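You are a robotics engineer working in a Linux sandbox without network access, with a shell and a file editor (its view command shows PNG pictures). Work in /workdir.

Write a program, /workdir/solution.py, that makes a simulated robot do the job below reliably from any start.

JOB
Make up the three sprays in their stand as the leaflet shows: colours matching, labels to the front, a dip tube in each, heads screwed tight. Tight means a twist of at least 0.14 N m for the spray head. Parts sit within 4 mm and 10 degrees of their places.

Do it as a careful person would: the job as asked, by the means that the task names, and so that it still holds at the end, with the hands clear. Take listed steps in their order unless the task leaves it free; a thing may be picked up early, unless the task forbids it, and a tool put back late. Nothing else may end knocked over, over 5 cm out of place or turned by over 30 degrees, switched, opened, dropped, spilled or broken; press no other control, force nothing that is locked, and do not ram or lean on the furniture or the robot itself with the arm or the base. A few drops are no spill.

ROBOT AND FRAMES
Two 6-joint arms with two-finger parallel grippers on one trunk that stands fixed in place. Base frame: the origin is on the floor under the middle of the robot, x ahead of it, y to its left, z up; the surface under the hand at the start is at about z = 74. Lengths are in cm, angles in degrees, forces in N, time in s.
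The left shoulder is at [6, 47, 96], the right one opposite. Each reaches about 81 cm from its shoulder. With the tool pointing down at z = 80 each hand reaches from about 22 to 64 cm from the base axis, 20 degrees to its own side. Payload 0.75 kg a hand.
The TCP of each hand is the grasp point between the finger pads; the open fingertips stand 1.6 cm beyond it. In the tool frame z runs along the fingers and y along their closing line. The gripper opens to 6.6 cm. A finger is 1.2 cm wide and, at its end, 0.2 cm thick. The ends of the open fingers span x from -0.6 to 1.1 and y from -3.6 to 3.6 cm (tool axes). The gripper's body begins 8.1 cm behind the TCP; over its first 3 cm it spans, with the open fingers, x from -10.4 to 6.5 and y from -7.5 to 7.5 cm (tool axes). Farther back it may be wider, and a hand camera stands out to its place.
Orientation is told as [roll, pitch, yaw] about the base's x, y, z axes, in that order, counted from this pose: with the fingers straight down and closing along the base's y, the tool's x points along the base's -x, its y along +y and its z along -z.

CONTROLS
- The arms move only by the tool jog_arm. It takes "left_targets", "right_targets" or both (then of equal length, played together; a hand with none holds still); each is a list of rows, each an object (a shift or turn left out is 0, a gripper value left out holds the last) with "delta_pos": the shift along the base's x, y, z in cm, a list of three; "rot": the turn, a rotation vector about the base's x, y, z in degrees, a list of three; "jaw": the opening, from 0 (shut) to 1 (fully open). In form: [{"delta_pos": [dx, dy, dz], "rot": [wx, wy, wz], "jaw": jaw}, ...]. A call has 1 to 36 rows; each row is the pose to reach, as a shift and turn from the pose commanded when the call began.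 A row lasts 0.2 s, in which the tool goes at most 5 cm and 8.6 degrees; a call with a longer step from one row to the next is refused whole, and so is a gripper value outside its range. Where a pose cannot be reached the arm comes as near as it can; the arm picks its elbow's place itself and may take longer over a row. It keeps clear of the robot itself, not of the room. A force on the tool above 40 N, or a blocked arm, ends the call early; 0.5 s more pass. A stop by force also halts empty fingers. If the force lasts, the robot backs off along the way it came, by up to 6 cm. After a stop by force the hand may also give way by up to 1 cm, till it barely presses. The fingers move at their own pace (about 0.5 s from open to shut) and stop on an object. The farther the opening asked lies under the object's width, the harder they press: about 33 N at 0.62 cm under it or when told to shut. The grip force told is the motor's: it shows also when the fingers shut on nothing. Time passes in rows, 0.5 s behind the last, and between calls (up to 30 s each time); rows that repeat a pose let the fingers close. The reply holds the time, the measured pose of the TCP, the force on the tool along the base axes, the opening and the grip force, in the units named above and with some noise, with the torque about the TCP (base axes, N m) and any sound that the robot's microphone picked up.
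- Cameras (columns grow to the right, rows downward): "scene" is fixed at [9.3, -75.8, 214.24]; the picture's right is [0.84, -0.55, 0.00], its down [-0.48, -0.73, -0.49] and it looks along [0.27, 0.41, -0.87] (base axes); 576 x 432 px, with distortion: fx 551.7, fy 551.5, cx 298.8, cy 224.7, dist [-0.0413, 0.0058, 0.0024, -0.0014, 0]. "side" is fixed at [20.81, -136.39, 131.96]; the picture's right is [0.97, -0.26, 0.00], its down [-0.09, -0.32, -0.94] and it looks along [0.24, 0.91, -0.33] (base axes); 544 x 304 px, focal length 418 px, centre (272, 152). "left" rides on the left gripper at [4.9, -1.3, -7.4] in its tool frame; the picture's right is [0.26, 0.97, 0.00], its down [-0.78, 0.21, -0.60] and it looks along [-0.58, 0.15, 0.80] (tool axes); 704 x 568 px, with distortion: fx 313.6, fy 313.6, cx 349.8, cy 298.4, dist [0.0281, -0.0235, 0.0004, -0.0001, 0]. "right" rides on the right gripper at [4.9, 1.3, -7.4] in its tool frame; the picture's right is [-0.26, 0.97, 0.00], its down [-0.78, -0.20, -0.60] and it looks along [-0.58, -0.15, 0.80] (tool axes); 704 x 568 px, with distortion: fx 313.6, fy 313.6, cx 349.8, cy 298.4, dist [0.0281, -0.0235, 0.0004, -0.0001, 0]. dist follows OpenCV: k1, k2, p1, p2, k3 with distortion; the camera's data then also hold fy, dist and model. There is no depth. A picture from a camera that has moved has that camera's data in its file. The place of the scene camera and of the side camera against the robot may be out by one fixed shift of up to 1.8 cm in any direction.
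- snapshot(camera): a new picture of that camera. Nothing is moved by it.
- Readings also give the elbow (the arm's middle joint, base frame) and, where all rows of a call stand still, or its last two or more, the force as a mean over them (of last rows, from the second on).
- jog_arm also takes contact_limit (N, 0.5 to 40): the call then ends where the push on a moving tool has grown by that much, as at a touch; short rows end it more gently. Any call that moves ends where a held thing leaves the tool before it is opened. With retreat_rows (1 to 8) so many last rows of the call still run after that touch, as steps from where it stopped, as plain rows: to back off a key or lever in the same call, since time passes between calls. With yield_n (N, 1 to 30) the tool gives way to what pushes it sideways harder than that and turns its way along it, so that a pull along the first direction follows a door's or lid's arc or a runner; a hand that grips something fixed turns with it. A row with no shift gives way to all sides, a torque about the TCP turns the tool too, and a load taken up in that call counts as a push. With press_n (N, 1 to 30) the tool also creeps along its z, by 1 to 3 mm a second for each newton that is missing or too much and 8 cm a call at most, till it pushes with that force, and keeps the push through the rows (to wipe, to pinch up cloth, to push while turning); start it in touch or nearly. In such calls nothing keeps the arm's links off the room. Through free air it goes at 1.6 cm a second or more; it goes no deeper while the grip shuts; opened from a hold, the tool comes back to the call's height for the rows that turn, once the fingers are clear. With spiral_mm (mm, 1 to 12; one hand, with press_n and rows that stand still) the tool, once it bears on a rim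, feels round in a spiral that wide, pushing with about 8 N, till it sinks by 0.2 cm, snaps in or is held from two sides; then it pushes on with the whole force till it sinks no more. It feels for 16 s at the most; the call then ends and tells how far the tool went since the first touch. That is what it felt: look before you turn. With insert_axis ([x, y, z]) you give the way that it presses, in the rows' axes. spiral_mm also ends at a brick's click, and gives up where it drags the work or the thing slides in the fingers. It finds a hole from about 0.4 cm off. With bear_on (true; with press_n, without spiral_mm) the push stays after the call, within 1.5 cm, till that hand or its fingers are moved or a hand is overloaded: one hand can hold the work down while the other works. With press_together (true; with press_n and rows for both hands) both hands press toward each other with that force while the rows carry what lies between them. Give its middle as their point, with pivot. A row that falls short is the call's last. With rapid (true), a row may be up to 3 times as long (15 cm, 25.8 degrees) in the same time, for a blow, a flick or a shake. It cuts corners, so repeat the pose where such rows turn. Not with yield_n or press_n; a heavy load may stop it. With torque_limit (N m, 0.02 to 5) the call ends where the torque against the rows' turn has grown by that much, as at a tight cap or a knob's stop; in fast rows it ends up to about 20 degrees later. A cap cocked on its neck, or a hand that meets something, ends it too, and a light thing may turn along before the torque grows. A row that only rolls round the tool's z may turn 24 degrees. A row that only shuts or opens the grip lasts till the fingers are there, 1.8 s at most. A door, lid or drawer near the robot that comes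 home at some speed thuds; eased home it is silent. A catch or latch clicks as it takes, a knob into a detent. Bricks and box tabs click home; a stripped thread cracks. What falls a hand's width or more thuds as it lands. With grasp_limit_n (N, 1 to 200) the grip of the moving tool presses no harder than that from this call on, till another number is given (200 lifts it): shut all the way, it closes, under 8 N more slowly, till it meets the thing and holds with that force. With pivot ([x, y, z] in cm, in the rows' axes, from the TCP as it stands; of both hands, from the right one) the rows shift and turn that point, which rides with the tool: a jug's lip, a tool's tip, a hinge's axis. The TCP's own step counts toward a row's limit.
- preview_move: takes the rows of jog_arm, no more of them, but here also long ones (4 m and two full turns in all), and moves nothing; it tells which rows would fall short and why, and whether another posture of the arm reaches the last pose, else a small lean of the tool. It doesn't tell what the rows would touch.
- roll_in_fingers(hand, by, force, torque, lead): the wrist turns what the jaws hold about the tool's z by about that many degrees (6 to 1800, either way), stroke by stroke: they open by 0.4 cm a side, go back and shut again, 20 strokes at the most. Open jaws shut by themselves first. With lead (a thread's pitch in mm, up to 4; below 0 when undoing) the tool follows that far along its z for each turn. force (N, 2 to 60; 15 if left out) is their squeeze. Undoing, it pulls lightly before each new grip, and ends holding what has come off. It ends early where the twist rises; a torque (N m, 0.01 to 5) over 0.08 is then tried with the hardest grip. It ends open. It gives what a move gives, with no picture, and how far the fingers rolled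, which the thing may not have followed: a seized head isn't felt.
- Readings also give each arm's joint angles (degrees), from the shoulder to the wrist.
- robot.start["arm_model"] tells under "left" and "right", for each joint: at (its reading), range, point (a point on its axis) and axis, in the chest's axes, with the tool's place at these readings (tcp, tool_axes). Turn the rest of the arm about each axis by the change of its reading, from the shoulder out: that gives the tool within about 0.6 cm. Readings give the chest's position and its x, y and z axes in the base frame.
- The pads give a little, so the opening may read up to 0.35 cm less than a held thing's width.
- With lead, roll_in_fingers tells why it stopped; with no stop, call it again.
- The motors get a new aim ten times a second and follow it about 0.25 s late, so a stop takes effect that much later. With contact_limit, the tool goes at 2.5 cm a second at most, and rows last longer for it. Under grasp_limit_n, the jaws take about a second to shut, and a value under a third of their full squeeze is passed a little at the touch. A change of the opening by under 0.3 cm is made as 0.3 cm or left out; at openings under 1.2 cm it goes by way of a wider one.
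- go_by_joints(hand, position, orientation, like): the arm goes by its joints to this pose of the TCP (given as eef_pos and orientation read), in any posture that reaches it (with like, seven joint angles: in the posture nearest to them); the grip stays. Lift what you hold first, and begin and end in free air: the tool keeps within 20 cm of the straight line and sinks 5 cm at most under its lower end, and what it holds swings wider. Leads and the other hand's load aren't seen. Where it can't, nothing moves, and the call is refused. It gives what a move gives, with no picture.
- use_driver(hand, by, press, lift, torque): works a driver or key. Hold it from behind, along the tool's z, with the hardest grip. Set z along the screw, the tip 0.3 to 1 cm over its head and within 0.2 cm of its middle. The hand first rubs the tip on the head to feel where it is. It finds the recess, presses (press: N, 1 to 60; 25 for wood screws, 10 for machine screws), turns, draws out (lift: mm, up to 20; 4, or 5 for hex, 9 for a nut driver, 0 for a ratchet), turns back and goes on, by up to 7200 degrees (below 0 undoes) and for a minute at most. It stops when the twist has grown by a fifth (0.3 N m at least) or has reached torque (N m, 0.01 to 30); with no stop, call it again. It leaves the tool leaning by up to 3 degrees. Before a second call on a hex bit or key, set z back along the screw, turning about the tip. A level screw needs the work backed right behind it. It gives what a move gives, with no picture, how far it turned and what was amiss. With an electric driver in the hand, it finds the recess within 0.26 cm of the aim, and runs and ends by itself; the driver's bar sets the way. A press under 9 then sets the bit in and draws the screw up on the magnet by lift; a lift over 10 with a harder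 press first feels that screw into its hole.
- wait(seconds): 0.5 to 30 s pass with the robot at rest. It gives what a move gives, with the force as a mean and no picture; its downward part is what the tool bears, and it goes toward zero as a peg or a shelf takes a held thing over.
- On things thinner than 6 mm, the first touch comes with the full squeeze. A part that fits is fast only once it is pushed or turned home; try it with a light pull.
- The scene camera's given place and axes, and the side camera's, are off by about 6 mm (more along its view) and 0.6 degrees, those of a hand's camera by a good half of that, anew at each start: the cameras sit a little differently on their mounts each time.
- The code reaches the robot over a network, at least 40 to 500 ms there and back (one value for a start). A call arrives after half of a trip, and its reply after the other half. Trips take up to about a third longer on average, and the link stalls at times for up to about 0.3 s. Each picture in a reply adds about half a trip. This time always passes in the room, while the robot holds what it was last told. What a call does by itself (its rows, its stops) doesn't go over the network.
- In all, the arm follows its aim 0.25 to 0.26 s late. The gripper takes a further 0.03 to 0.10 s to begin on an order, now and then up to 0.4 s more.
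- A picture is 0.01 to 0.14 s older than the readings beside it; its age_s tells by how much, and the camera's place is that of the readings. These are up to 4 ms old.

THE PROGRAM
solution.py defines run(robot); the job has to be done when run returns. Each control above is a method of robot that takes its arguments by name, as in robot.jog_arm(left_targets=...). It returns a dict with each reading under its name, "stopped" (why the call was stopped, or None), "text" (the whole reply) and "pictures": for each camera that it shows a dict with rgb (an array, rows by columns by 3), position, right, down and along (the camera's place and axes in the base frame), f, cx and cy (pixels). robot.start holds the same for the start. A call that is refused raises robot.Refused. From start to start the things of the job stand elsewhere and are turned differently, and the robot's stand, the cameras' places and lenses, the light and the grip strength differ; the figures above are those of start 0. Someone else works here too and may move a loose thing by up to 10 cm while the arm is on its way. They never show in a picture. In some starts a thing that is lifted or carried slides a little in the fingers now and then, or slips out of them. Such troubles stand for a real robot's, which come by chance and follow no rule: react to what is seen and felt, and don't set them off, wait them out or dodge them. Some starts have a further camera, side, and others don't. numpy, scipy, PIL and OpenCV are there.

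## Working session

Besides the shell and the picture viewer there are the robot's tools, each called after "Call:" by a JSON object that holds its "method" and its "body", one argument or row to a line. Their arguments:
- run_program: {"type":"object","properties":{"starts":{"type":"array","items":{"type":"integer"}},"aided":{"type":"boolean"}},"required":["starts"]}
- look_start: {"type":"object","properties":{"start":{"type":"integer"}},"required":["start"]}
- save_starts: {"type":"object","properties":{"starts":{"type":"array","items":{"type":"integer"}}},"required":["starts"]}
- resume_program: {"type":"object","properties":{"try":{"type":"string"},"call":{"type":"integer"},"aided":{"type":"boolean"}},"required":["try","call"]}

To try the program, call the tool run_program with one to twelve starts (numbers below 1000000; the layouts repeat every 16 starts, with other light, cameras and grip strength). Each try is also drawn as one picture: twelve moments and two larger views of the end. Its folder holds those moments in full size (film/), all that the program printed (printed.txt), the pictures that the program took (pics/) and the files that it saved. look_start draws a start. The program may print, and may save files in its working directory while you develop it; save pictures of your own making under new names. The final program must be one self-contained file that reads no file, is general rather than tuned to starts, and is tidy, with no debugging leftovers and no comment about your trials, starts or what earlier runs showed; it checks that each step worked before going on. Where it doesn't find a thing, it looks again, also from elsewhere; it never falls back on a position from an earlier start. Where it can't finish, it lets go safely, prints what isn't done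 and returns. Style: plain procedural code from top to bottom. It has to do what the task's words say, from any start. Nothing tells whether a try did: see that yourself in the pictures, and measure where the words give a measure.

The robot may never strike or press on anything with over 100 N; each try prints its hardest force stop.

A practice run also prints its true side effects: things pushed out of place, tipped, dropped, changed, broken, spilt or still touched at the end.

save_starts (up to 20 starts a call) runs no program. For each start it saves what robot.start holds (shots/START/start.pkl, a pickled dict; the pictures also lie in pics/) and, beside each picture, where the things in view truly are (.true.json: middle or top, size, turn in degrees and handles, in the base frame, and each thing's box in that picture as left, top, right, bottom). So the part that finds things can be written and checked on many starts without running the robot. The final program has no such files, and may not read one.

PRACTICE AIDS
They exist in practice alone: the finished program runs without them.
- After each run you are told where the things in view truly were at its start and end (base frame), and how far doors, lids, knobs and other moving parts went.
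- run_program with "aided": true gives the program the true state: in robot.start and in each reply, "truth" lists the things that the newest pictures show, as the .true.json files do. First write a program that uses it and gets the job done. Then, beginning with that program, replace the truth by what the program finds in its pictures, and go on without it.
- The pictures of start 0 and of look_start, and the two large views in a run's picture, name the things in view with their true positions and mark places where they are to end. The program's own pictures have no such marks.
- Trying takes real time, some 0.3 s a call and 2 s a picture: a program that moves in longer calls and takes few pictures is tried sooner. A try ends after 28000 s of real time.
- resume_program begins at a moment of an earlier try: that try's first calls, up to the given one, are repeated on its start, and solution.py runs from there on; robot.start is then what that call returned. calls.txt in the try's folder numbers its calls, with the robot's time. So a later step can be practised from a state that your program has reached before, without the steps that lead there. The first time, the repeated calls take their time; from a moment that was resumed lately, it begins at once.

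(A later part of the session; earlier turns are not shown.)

Call:
{"method": "run_program", "body": {
  "starts": [304,321,338,355,372,389,406,423,440,457,474,491]
}}

```text
start 304: the program ran to its end; ended at 1085 s after 706 calls; force stops 0; side effects: none; picture: runs/035_start304/film.png
truly, at the start (base frame, cm): spray stand middle [45.6, -13.0, 76.1], turned -88.0 degrees; refill bottle middle [40.7, 10.7, 81.9], turned 176.0 degrees; dip tube middle [45.9, 26.6, 82.0], turned 92.0 degrees; refill bottle middle [39.0, 29.7, 81.9], turned -164.0 degrees; dip tube middle [46.2, 19.1, 82.0], turned 92.0 degrees; refill bottle middle [37.0, 18.9, 81.9], turned 7.0 degrees; dip tube middle [46.7, 11.9, 82.0], turned 92.0 degrees; spray head middle [33.7, -51.6, 79.7], turned -34.0 degrees; spray head middle [42.1, -39.0, 79.7], turned -34.0 degrees; spray head middle [39.6, -46.4, 79.7], turned -34.0 degrees; bottle and tube board middle [40.8, 19.1, 77.0], turned -88.0 degrees; spray head board middle [39.5, -46.3, 75.7], turned -124.0 degrees
truly, at the end (base frame, cm): spray stand middle [38.1, -11.6, 76.1], turned -61.0 degrees; refill bottle middle [32.7, -1.7, 82.3], turned -67.0 degrees; refill bottle middle [38.1, -11.5, 82.3], turned -67.0 degrees; dip tube middle [38.2, -11.5, 83.4], turned -105.0 degrees; refill bottle middle [43.5, -21.4, 82.3], turned -67.0 degrees; dip tube middle [43.5, -21.4, 83.4], turned 124.0 degrees; spray head middle [32.3, -1.0, 91.3], turned -61.0 degrees; spray head middle [37.7, -10.8, 91.3], turned -60.0 degrees; spray head middle [43.1, -20.6, 91.3], turned -58.0 degrees; spray head board middle [39.3, -46.4, 75.7], turned -124.0 degrees; bottle and tube board middle [40.7, 19.1, 77.0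], turned -88.0 degrees
Trouble: the blue bottle did not come up with the hand
The three sprays are made up.

start 321: the program ran to its end; ended at 1096 s after 798 calls; force stops 0; side effects: none; picture: runs/035_start321/film.png
truly, at the start (base frame, cm): spray stand middle [51.3, -7.5, 76.1], turned -96.0 degrees; refill bottle middle [47.5, 17.6, 81.9], turned -25.0 degrees; dip tube middle [58.0, 31.8, 82.0], turned 85.0 degrees; refill bottle middle [44.2, 32.4, 81.9], turned -28.0 degrees; dip tube middle [57.3, 24.4, 82.0], turned 85.0 degrees; refill bottle middle [52.6, 32.6, 81.9], turned -75.0 degrees; dip tube middle [57.0, 17.1, 82.0], turned 85.0 degrees; spray head middle [45.3, -44.6, 79.7], turned 0.0 degrees; spray head middle [45.3, -29.4, 79.7], turned 0.0 degrees; spray head middle [47.3, -37.0, 79.7], turned 0.0 degrees; spray head board middle [47.2, -37.0, 75.7], turned -90.0 degrees
truly, at the end (base frame, cm): spray stand middle [34.6, -13.1, 76.1], turned -92.0 degrees; refill bottle middle [35.0, -2.0, 82.3], turned -98.0 degrees; dip tube middle [35.0, -1.9, 83.4], turned 135.0 degrees; refill bottle middle [34.7, -13.0, 82.3], turned -98.0 degrees; dip tube middle [34.7, -12.9, 83.4], turned -92.0 degrees; refill bottle middle [34.3, -24.2, 82.3], turned -98.0 degrees; dip tube middle [34.2, -24.3, 83.4], turned 166.0 degrees; spray head middle [35.1, -1.1, 91.3], turned -94.0 degrees; spray head middle [34.7, -12.2, 91.3], turned -95.0 degrees; spray head middle [34.3, -23.4, 91.3], turned -92.0 degrees; spray head board middle [47.0, -37.0, 75.7], turned -90.0 degrees
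Trouble: the stand is not where it was
The three sprays are made up.

start 338: the program ran to its end; ended at 1002 s after 710 calls; force stops 0; side effects: none; picture: runs/035_start338/film.png
truly, at the start (base frame, cm): spray stand middle [41.8, -18.4, 76.1], turned -88.0 degrees; refill bottle middle [32.6, 2.7, 81.9], turned 86.0 degrees; dip tube middle [45.2, 18.4, 82.0], turned 85.0 degrees; refill bottle middle [36.1, 19.5, 81.9], turned 155.0 degrees; dip tube middle [44.6, 10.9, 82.0], turned 85.0 degrees; refill bottle middle [35.5, 11.8, 81.9], turned 0.0 degrees; dip tube middle [44.3, 3.7, 82.0], turned 85.0 degrees; spray head middle [26.7, -62.4, 79.7], turned -32.0 degrees; spray head middle [34.9, -49.5, 79.7], turned -32.0 degrees; spray head middle [32.5, -57.0, 79.7], turned -32.0 degrees; bottle and tube board middle [39.2, 11.5, 77.0], turned -95.0 degrees; spray leaflet middle [60.9, -56.4, 87.3], turned -91.0 degrees; spray head board middle [32.4, -57.0, 75.7], turned -122.0 degrees
truly, at the end (base frame, cm): spray stand middle [32.5, -15.7, 76.1], turned -63.0 degrees; refill bottle middle [27.3, -5.7, 82.3], turned -68.0 degrees; refill bottle middle [32.5, -15.6, 82.3], turned -68.0 degrees; refill bottle middle [37.6, -25.6, 82.3], turned -68.0 degrees; dip tube middle [37.5, -25.5, 83.4], turned 74.0 degrees; spray head middle [26.9, -4.9, 91.3], turned -65.0 degrees; spray head middle [32.1, -14.8, 91.3], turned -67.0 degrees; spray head middle [37.3, -24.8, 91.3], turned -63.0 degrees; spray head board middle [32.4, -57.0, 75.7], turned -122.0 degrees; spray leaflet middle [60.9, -56.4, 87.3], turned -91.0 degrees
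The three sprays are made up.

start 355: the program ran to its end; ended at 1135 s after 822 calls; force stops 0; side effects: none; picture: runs/035_start355/film.png
truly, at the start (base frame, cm): spray stand middle [50.1, -2.8, 76.1], turned -87.0 degrees; refill bottle middle [47.3, 18.3, 81.9], turned -62.0 degrees; dip tube middle [50.4, 35.7, 82.0], turned 100.0 degrees; refill bottle middle [29.3, 43.6, 75.9], turned 47.0 degrees; dip tube middle [51.8, 28.3, 82.0], turned 100.0 degrees; refill bottle middle [42.7, 26.8, 81.9], turned 15.0 degrees; dip tube middle [53.3, 21.2, 82.0], turned 100.0 degrees; spray head middle [52.6, -48.5, 79.7], turned 25.0 degrees; spray head middle [46.2, -34.7, 79.7], turned 25.0 degrees; spray head middle [51.2, -40.7, 79.7], turned 25.0 degrees; bottle and tube board middle [46.5, 27.5, 77.0], turned -80.0 degrees; spray head board middle [51.1, -40.8, 75.7], turned -65.0 degrees
truly, at the end (base frame, cm): spray stand middle [33.4, -10.7, 76.1], turned -93.0 degrees; refill bottle middle [33.9, 0.6, 82.3], turned -99.0 degrees; dip tube middle [33.9, 0.6, 83.4], turned -97.0 degrees; refill bottle middle [33.4, -10.6, 82.3], turned -98.0 degrees; dip tube middle [33.5, -10.6, 83.4], turned 100.0 degrees; refill bottle middle [32.8, -21.8, 82.3], turned -98.0 degrees; dip tube middle [32.8, -21.8, 83.4], turned 71.0 degrees; spray head middle [34.0, 1.4, 91.3], turned -95.0 degrees; spray head middle [33.5, -9.7, 91.3], turned -95.0 degrees; spray head middle [32.9, -20.9, 91.3], turned -95.0 degrees; spray head board middle [51.1, -40.8, 75.7], turned -65.0 degrees; bottle and tube board middle [47.0, 27.1, 77.0], turned -80.0 degrees
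The three sprays are made up.

start 372: the program ran to its end; ended at 1269 s after 747 calls; force stops 0; side effects: none; picture: runs/035_start372/film.png
truly, at the start (base frame, cm): spray stand middle [53.0, 9.2, 76.1], turned 11.0 degrees; refill bottle middle [47.7, 21.5, 81.9], turned 0.0 degrees; dip tube middle [53.9, 38.4, 82.0], turned 90.0 degrees; refill bottle middle [40.7, 40.7, 81.9], turned 88.0 degrees; dip tube middle [53.9, 30.9, 82.0], turned 90.0 degrees; refill bottle middle [47.6, 28.7, 81.9], turned 59.0 degrees; dip tube middle [54.2, 23.7, 82.0], turned 90.0 degrees; spray head middle [51.0, -39.7, 79.7], turned 26.0 degrees; spray head middle [44.4, -26.0, 79.7], turned 26.0 degrees; spray head middle [49.5, -32.0, 79.7], turned 26.0 degrees; bottle and tube board middle [48.5, 31.1, 77.0], turned -90.0 degrees; spray head board middle [49.3, -32.0, 75.7], turned -64.0 degrees
truly, at the end (base frame, cm): spray stand middle [36.0, -4.8, 76.1], turned 97.0 degrees; refill bottle middle [37.4, -15.9, 82.3], turned 91.0 degrees; dip tube middle [36.0, -4.8, 83.4], turned -59.0 degrees; refill bottle middle [36.0, -4.7, 82.3], turned 91.0 degrees; dip tube middle [34.7, 6.5, 83.4], turned -75.0 degrees; refill bottle middle [34.6, 6.4, 82.3], turned 91.0 degrees; dip tube middle [37.3, -15.9, 83.4], turned -96.0 degrees; spray head middle [37.4, -16.7, 91.3], turned 95.0 degrees; spray head middle [36.1, -5.6, 91.3], turned 95.0 degrees; spray head middle [34.7, 5.5, 91.3], turned 94.0 degrees; bottle and tube board middle [48.5, 31.1, 77.0], turned -90.0 degrees; spray head board middle [49.2, -32.1, 75.7], turned -65.0 degrees
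The three sprays are made up.

start 389: the program ran to its end; ended at 1147 s after 798 calls; force stops 0; side effects: none; picture: runs/035_start389/film.png
truly, at the start (base frame, cm): spray stand middle [48.7, -3.9, 76.1], turned -82.0 degrees; refill bottle middle [27.2, 19.2, 75.9], turned -90.0 degrees; dip tube middle [47.2, 33.9, 82.0], turned 100.0 degrees; refill bottle middle [40.4, 36.4, 81.9], turned 161.0 degrees; dip tube middle [48.6, 26.5, 82.0], turned 100.0 degrees; refill bottle middle [42.9, 24.2, 81.9], turned -176.0 degrees; dip tube middle [50.1, 19.4, 82.0], turned 100.0 degrees; spray head middle [50.0, -45.4, 79.7], turned -3.0 degrees; spray head middle [50.9, -30.2, 79.7], turned -3.0 degrees; spray head middle [52.4, -37.9, 79.7], turned -3.0 degrees; bottle and tube board middle [43.3, 25.6, 77.0], turned -80.0 degrees; spray head board middle [52.3, -37.9, 75.7], turned -93.0 degrees
truly, at the end (base frame, cm): spray stand middle [35.4, -10.8, 76.1], turned -87.0 degrees; refill bottle middle [34.7, 0.3, 82.3], turned -92.0 degrees; refill bottle middle [35.4, -10.8, 82.3], turned -92.0 degrees; dip tube middle [35.4, -10.8, 83.4], turned 9.0 degrees; refill bottle middle [36.0, -21.9, 82.3], turned -92.0 degrees; dip tube middle [36.1, -22.0, 83.4], turned 101.0 degrees; spray head middle [34.7, 1.2, 91.3], turned -86.0 degrees; spray head middle [35.4, -9.9, 91.3], turned -91.0 degrees; spray head middle [36.1, -21.1, 91.3], turned -94.0 degrees; spray head board middle [52.3, -37.9, 75.7], turned -93.0 degrees; bottle and tube board middle [43.3, 25.6, 77.0], turned -80.0 degrees
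The three sprays are made up.

start 406: the program ran to its end; ended at 1091 s after 781 calls; force stops 0; side effects: none; picture: runs/035_start406/film.png
truly, at the start (base frame, cm): spray stand middle [44.3, -8.1, 76.1], turned -94.0 degrees; refill bottle middle [38.9, 3.8, 76.3], turned 169.0 degrees; dip tube middle [47.1, 30.7, 82.0], turned 88.0 degrees; refill bottle middle [41.0, 30.8, 81.9], turned 31.0 degrees; dip tube middle [46.8, 23.2, 82.0], turned 88.0 degrees; refill bottle middle [37.6, 23.7, 81.9], turned 3.0 degrees; dip tube middle [46.7, 15.9, 82.0], turned 88.0 degrees; spray head middle [29.8, -53.7, 79.7], turned -21.0 degrees; spray head middle [35.2, -39.5, 79.7], turned -21.0 degrees; spray head middle [34.4, -47.3, 79.7], turned -21.0 degrees; bottle and tube board middle [41.4, 23.5, 77.0], turned -92.0 degrees; spray head board middle [34.3, -47.2, 75.7], turned -111.0 degrees
truly, at the end (base frame, cm): spray stand middle [30.7, -10.8, 76.1], turned -97.0 degrees; refill bottle middle [32.1, 0.4, 82.3], turned -103.0 degrees; dip tube middle [32.1, 0.3, 83.4], turned -96.0 degrees; refill bottle middle [30.7, -10.7, 82.3], turned -103.0 degrees; dip tube middle [30.8, -10.7, 83.4], turned -47.0 degrees; refill bottle middle [29.3, -21.9, 82.3], turned -103.0 degrees; dip tube middle [29.3, -21.8, 83.4], turned 81.0 degrees; spray head middle [32.2, 1.2, 91.3], turned -99.0 degrees; spray head middle [30.9, -9.9, 91.3], turned -101.0 degrees; spray head middle [29.4, -21.0, 91.3], turned -99.0 degrees; spray head board middle [34.2, -47.3, 75.7], turned -111.0 degrees; bottle and tube board middle [41.4, 23.5, 77.0], turned -92.0 degrees
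The three sprays are made up.

start 423: the program ran to its end; ended at 1067 s after 735 calls; force stops 0; side effects: none; picture: runs/035_start423/film.png
truly, at the start (base frame, cm): spray stand middle [40.3, -12.7, 76.1], turned -89.0 degrees; refill bottle middle [32.1, 8.6, 81.9], turned 53.0 degrees; dip tube middle [43.3, 24.3, 82.0], turned 91.0 degrees; refill bottle middle [34.2, 24.5, 81.9], turned 161.0 degrees; dip tube middle [43.4, 16.8, 82.0], turned 91.0 degrees; refill bottle middle [34.3, 16.8, 81.9], turned 6.0 degrees; dip tube middle [43.8, 9.6, 82.0], turned 91.0 degrees; spray head middle [35.4, -58.2, 79.7], turned -10.0 degrees; spray head middle [38.1, -43.3, 79.7], turned -10.0 degrees; spray head middle [38.8, -51.1, 79.7], turned -10.0 degrees; bottle and tube board middle [38.1, 16.8, 77.0], turned -89.0 degrees; spray leaflet middle [61.8, -37.3, 87.3], turned -89.0 degrees
truly, at the end (base frame, cm): spray stand middle [32.3, -14.8, 76.1], turned -57.0 degrees; refill bottle middle [26.2, -5.3, 82.3], turned -62.0 degrees; dip tube middle [26.2, -5.4, 83.4], turned -8.0 degrees; refill bottle middle [32.3, -14.7, 82.3], turned -63.0 degrees; dip tube middle [32.2, -14.8, 83.4], turned 125.0 degrees; refill bottle middle [38.4, -24.2, 82.3], turned -62.0 degrees; dip tube middle [38.5, -24.1, 83.4], turned 102.0 degrees; spray head middle [25.7, -4.6, 91.3], turned -57.0 degrees; spray head middle [31.9, -13.9, 91.3], turned -63.0 degrees; spray head middle [37.9, -23.5, 91.3], turned -54.0 degrees; spray head board middle [38.6, -51.1, 75.7], turned -100.0 degrees; spray leaflet middle [61.8, -37.3, 87.3], turned -89.0 degrees; bottle and tube board middle [38.1, 16.8, 77.0], turned -89.0 degrees
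The three sprays are made up.

start 440: the program ran to its end; ended at 1016 s after 713 calls; force stops 0; side effects: none; picture: runs/035_start440/film.png
truly, at the start (base frame, cm): spray stand middle [51.4, -4.4, 76.1], turned -82.0 degrees; refill bottle middle [45.4, 18.7, 81.9], turned 12.0 degrees; dip tube middle [51.4, 33.4, 82.0], turned 96.0 degrees; refill bottle middle [38.5, 34.8, 81.9], turned -2.0 degrees; dip tube middle [52.2, 25.9, 82.0], turned 96.0 degrees; refill bottle middle [46.5, 31.5, 81.9], turned -68.0 degrees; dip tube middle [53.3, 18.8, 82.0], turned 96.0 degrees; spray head middle [41.9, -43.6, 79.7], turned -16.0 degrees; spray head middle [46.1, -29.0, 79.7], turned -16.0 degrees; spray head middle [46.0, -36.9, 79.7], turned -16.0 degrees; bottle and tube board middle [46.8, 25.5, 77.0], turned -84.0 degrees
truly, at the end (base frame, cm): spray stand middle [41.1, -8.5, 76.1], turned -47.0 degrees; refill bottle middle [33.4, -0.3, 82.3], turned -52.0 degrees; refill bottle middle [41.0, -8.4, 82.3], turned -52.0 degrees; refill bottle middle [48.7, -16.6, 82.3], turned -52.0 degrees; spray head middle [32.8, 0.3, 91.3], turned -46.0 degrees; spray head middle [40.5, -7.8, 91.3], turned -48.0 degrees; spray head middle [48.1, -15.9, 91.3], turned -47.0 degrees; spray head board middle [45.8, -36.9, 75.7], turned -106.0 degrees; bottle and tube board middle [46.9, 25.4, 77.0], turned -83.0 degrees
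The three sprays are made up.

start 457: the program ran to its end; ended at 1232 s after 817 calls; force stops 0; side effects: none; picture: runs/035_start457/film.png
truly, at the start (base frame, cm): spray stand middle [43.2, -25.0, 76.1], turned 151.0 degrees; refill bottle middle [41.0, 1.8, 81.9], turned 25.0 degrees; dip tube middle [53.8, 16.3, 82.0], turned 85.0 degrees; refill bottle middle [44.6, 30.6, 75.9], turned -8.0 degrees; dip tube middle [53.1, 8.8, 82.0], turned 85.0 degrees; refill bottle middle [31.0, -1.0, 75.9], turned -88.0 degrees; dip tube middle [52.8, 1.6, 82.0], turned 85.0 degrees; spray head middle [37.7, -58.5, 79.7], turned 21.0 degrees; spray head middle [32.2, -44.3, 79.7], turned 21.0 degrees; spray head middle [36.8, -50.7, 79.7], turned 21.0 degrees; spray head board middle [36.7, -50.7, 75.7], turned -69.0 degrees; spray leaflet middle [74.4, -53.0, 87.3], turned -100.0 degrees
truly, at the end (base frame, cm): spray stand middle [39.6, -12.6, 76.1], turned 117.0 degrees; refill bottle middle [44.8, -22.5, 82.3], turned 112.0 degrees; dip tube middle [39.6, -12.6, 83.4], turned -106.0 degrees; refill bottle middle [39.6, -12.6, 82.3], turned 112.0 degrees; dip tube middle [44.8, -22.5, 83.4], turned 147.0 degrees; refill bottle middle [34.4, -2.6, 82.3], turned 112.0 degrees; dip tube middle [34.6, -2.6, 83.4], turned 47.0 degrees; spray head middle [45.1, -23.2, 91.3], turned 117.0 degrees; spray head middle [40.0, -13.3, 91.3], turned 116.0 degrees; spray head middle [34.7, -3.4, 91.3], turned 111.0 degrees; spray head board middle [36.7, -50.7, 75.7], turned -69.0 degrees
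The three sprays are made up.

start 474: the program ran to its end; ended at 1148 s after 786 calls; force stops 0; side effects: none; picture: runs/035_start474/film.png
truly, at the start (base frame, cm): spray stand middle [49.5, -0.4, 76.1], turned -84.0 degrees; refill bottle middle [28.8, 13.4, 75.9], turned -74.0 degrees; dip tube middle [48.2, 38.4, 82.0], turned 95.0 degrees; refill bottle middle [39.4, 41.5, 81.9], turned 119.0 degrees; dip tube middle [48.8, 30.9, 82.0], turned 95.0 degrees; refill bottle middle [44.2, 32.2, 81.9], turned 93.0 degrees; dip tube middle [49.6, 23.7, 82.0], turned 95.0 degrees; spray head middle [45.0, -43.1, 79.7], turned 26.0 degrees; spray head middle [38.4, -29.4, 79.7], turned 26.0 degrees; spray head middle [43.5, -35.4, 79.7], turned 26.0 degrees; bottle and tube board middle [43.5, 30.7, 77.0], turned -85.0 degrees; spray head board middle [43.4, -35.5, 75.7], turned -64.0 degrees
truly, at the end (base frame, cm): spray stand middle [41.1, -8.7, 76.1], turned -46.0 degrees; refill bottle middle [33.4, -0.6, 82.3], turned -52.0 degrees; dip tube middle [33.4, -0.5, 83.4], turned -24.0 degrees; refill bottle middle [41.1, -8.6, 82.3], turned -52.0 degrees; dip tube middle [41.0, -8.6, 83.4], turned -114.0 degrees; refill bottle middle [48.8, -16.8, 82.3], turned -52.0 degrees; dip tube middle [48.7, -16.8, 83.4], turned -18.0 degrees; spray head middle [32.8, 0.1, 91.3], turned -46.0 degrees; spray head middle [40.5, -8.0, 91.3], turned -51.0 degrees; spray head middle [48.2, -16.1, 91.3], turned -47.0 degrees; spray head board middle [43.2, -35.5, 75.7], turned -64.0 degrees; bottle and tube board middle [43.5, 30.6, 77.0], turned -85.0 degrees
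The three sprays are made up.

start 491: the program ran to its end; ended at 1135 s after 779 calls; force stops 0; side effects: none; picture: runs/035_start491/film.png
truly, at the start (base frame, cm): spray stand middle [45.7, -6.4, 76.1], turned 38.0 degrees; refill bottle middle [34.1, 15.3, 81.9], turned -40.0 degrees; dip tube middle [40.4, 30.5, 82.0], turned 93.0 degrees; refill bottle middle [29.0, 32.4, 81.9], turned 128.0 degrees; dip tube middle [40.8, 23.0, 82.0], turned 93.0 degrees; refill bottle middle [31.6, 22.7, 81.9], turned 8.0 degrees; dip tube middle [41.4, 15.8, 82.0], turned 93.0 degrees; spray head middle [39.0, -43.2, 79.7], turned -21.0 degrees; spray head middle [44.4, -29.0, 79.7], turned -21.0 degrees; spray head middle [43.5, -36.8, 79.7], turned -21.0 degrees; bottle and tube board middle [35.4, 22.9, 77.0], turned -87.0 degrees
truly, at the end (base frame, cm): spray stand middle [28.3, -11.3, 76.1], turned 89.0 degrees; refill bottle middle [28.1, -22.5, 82.3], turned 83.0 degrees; dip tube middle [28.6, 0.0, 83.4], turned -177.0 degrees; refill bottle middle [28.3, -11.3, 82.3], turned 83.0 degrees; dip tube middle [28.3, -11.2, 83.4], turned -92.0 degrees; refill bottle middle [28.6, -0.1, 82.3], turned 83.0 degrees; dip tube middle [28.0, -22.5, 83.4], turned -118.0 degrees; spray head middle [28.1, -23.3, 91.3], turned 89.0 degrees; spray head middle [28.4, -12.1, 91.3], turned 91.0 degrees; spray head middle [28.5, -1.0, 91.3], turned 86.0 degrees; spray head board middle [43.3, -36.8, 75.7], turned -111.0 degrees; bottle and tube board middle [35.4, 22.9, 77.0], turned -87.0 degrees
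The three sprays are made up.
```

```bash
cd /workdir && cat dev/lefts.py | head -60; python3 dev/lefts.py 035_start304 035_start338 035_start389 035_start440
```

```text
"""the left hand's last pictures (it watches the heads go on)"""
import sys,glob,cv2,numpy as np
rows=[]
for r in sys.argv[1:]:
    F=sorted(glob.glob('/workdir/runs/%s/pics/*_left.png'%r),key=lambda f:int(f.split('/')[-1].split('_')[0]))
    N=[int(f.split('/')[-1].split('_')[0]) for f in F]
    G=[f for f,n,m in zip(F,N,N[1:]+[9999]) if m-n>30]
    rows.append(np.hstack([cv2.putText(cv2.resize(cv2.imread(f),(480,387)),r[9:]+' '+f.split('/')[-1],(5,20),0,.6,(0,255,255),2) for f in G[-4:]]))
cv2.imwrite('/workdir/m.png',np.vstack(rows))
```

View /workdir/runs/035_start440/film.png

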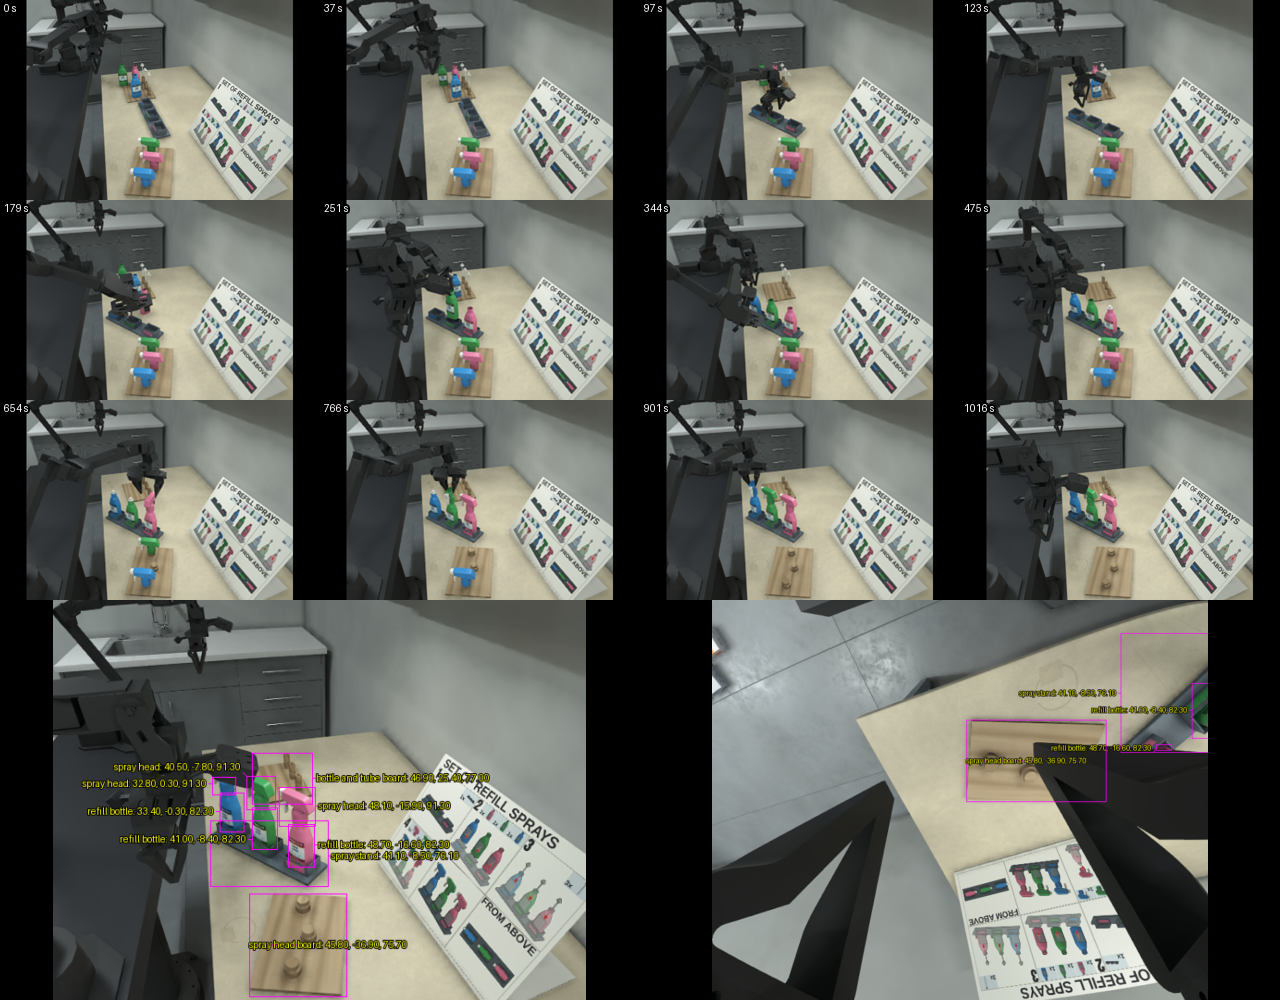

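View /workdir/m.png

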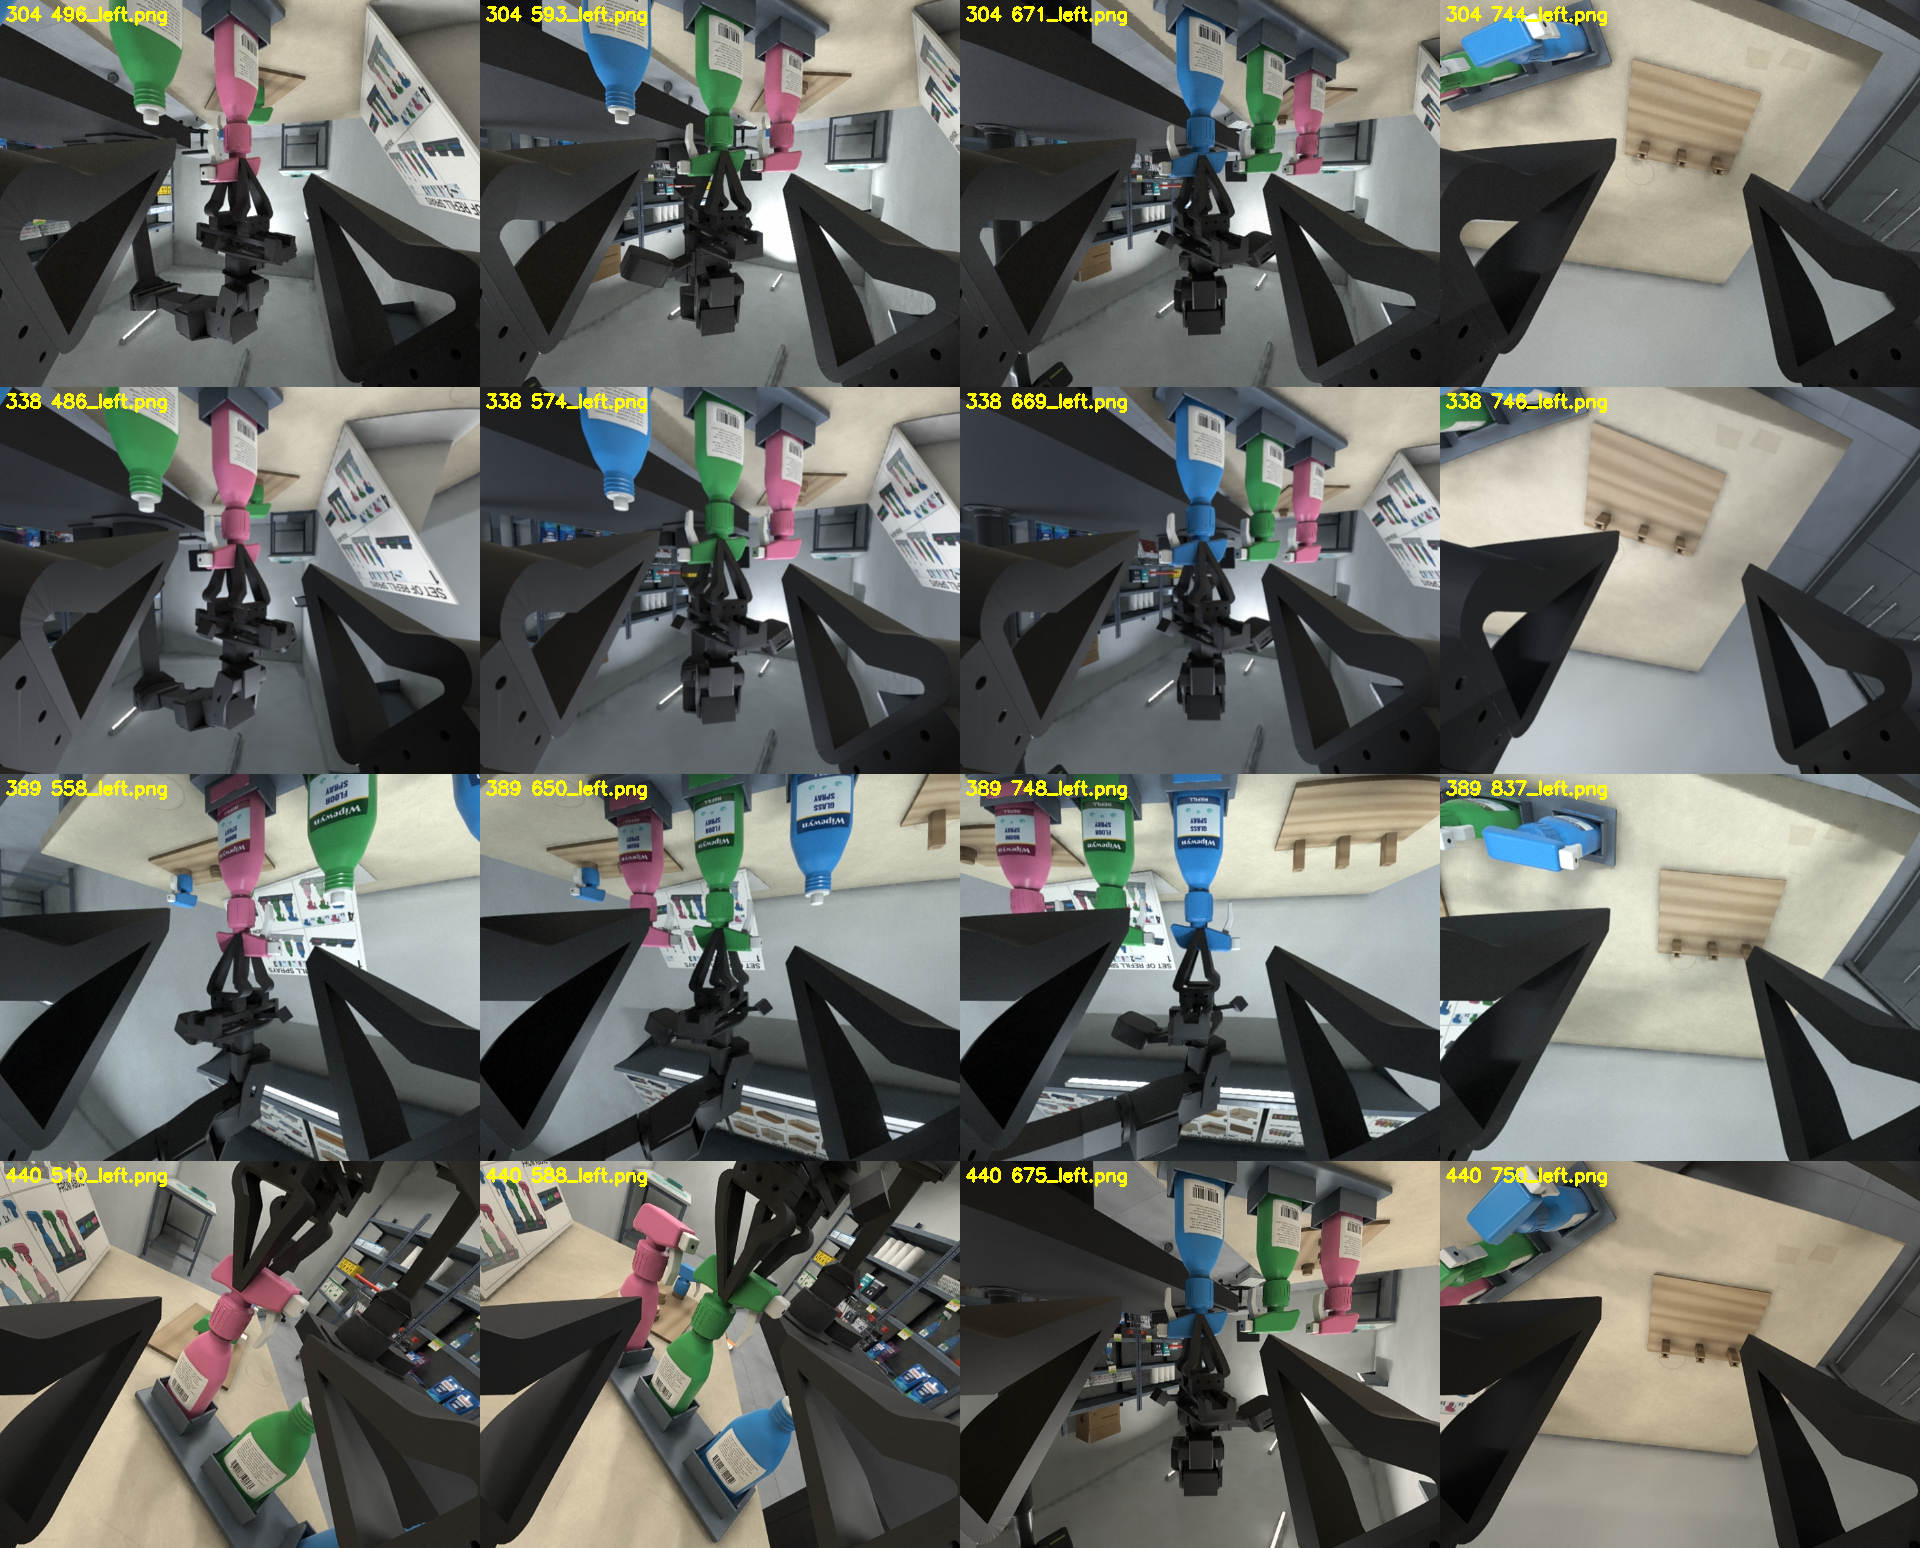

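```bash
cd /workdir && ls runs/035_start440/pics | sort -n | awk -F_ '$1>=420 && $1<=515' | tr '\n' ' '; ls runs/035_start440/film; tail -5 runs/035_start440/calls.txt
```

```text
423_right.json 423_right.png 426_right.json 426_right.png 428_right.json 428_right.png 431_right.json 431_right.png 435_right.json 435_right.png 439_right.json 439_right.png 445_right.json 445_right.png 449_left.json 449_left.png 452_left.json 452_left.png 458_left.json 458_left.png 461_left.json 461_left.png 464_left.json 464_left.png 467_left.json 467_left.png 471_left.json 471_left.png 475_left.json 475_left.png 480_left.json 480_left.png 484_right.json 484_right.png 489_right.json 489_right.png 493_right.json 493_right.png 496_right.json 496_right.png 499_left.json 499_left.png 501_right.json 501_right.png 504_left.json 504_left.png 506_right.json 506_right.png 510_left.json 510_left.png 512_right.json 512_right.png 00_0s.png
01_37s.png
02_97s.png
03_123s.png
04_179s.png
05_251s.png
06_344s.png
07_475s.png
08_654s.png
09_766s.png
10_901s.png
11_1016s.png
709 1010.2 s wait
710 1010.3 s snapshot
711 1012.5 s wait
712 1013.7 s wait
713 1016.3 s jog_arm
```

```bash
cd /workdir && python3 -c "
import cv2,numpy as np
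F=['475_left','480_left','496_right','499_left','501_right','504_left']
I=[cv2.putText(cv2.imread('runs/035_start440/pics/%s.png'%f),f,(5,20),0,.6,(0,255,255),2) for f in F]
cv2.imwrite('m.png',np.vstack([np.hstack(I[:3]),np.hstack(I[3:])]))"
```

```text
(no output)
```

View /workdir/m.png

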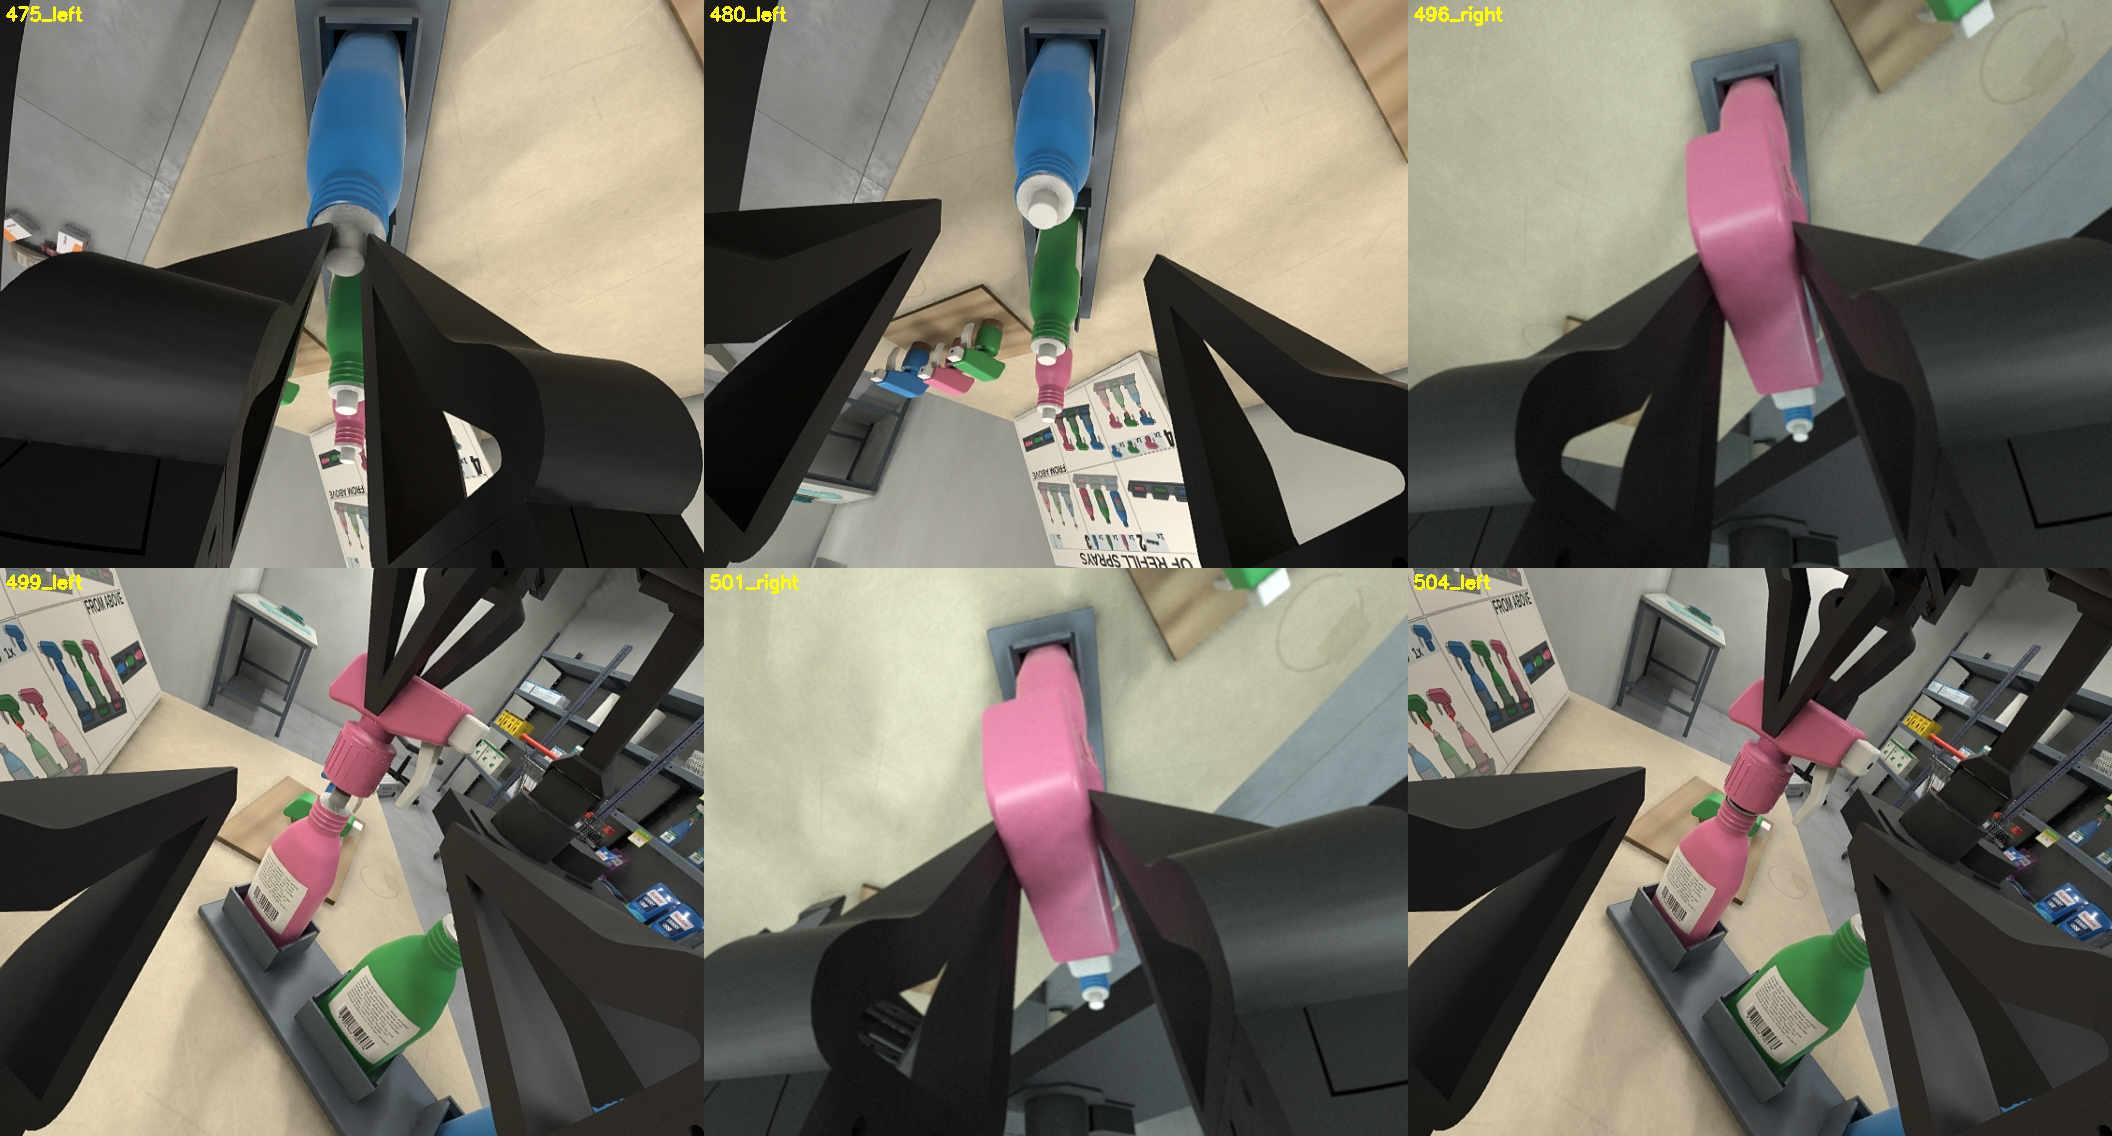

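```bash
cd /workdir && cat > dev/ends.py <<'E'
import sys,glob,cv2,numpy as np
R=sorted(glob.glob('/workdir/runs/%s_start*'%sys.argv[1]),key=lambda r:int(r.split('start')[-1]))
I=[]
for r in R:
    f=sorted(glob.glob(r+'/film/*.png'))[-1]; im=cv2.imread(f); h,w=im.shape[:2]
    c=im[int(h*.28):int(h*.85),int(w*.15):int(w*.7)]
    I.append(cv2.putText(cv2.resize(c,(500,390),interpolation=cv2.INTER_CUBIC),r.split('start')[-1],(5,20),0,.7,(0,255,255),2))
while len(I)%4: I.append(I[0]*0)
cv2.imwrite('/workdir/m.png',np.vstack([np.hstack(I[i:i+4]) for i in range(0,len(I),4)]))
E
python3 dev/ends.py 035
```

```text
(no output)
```

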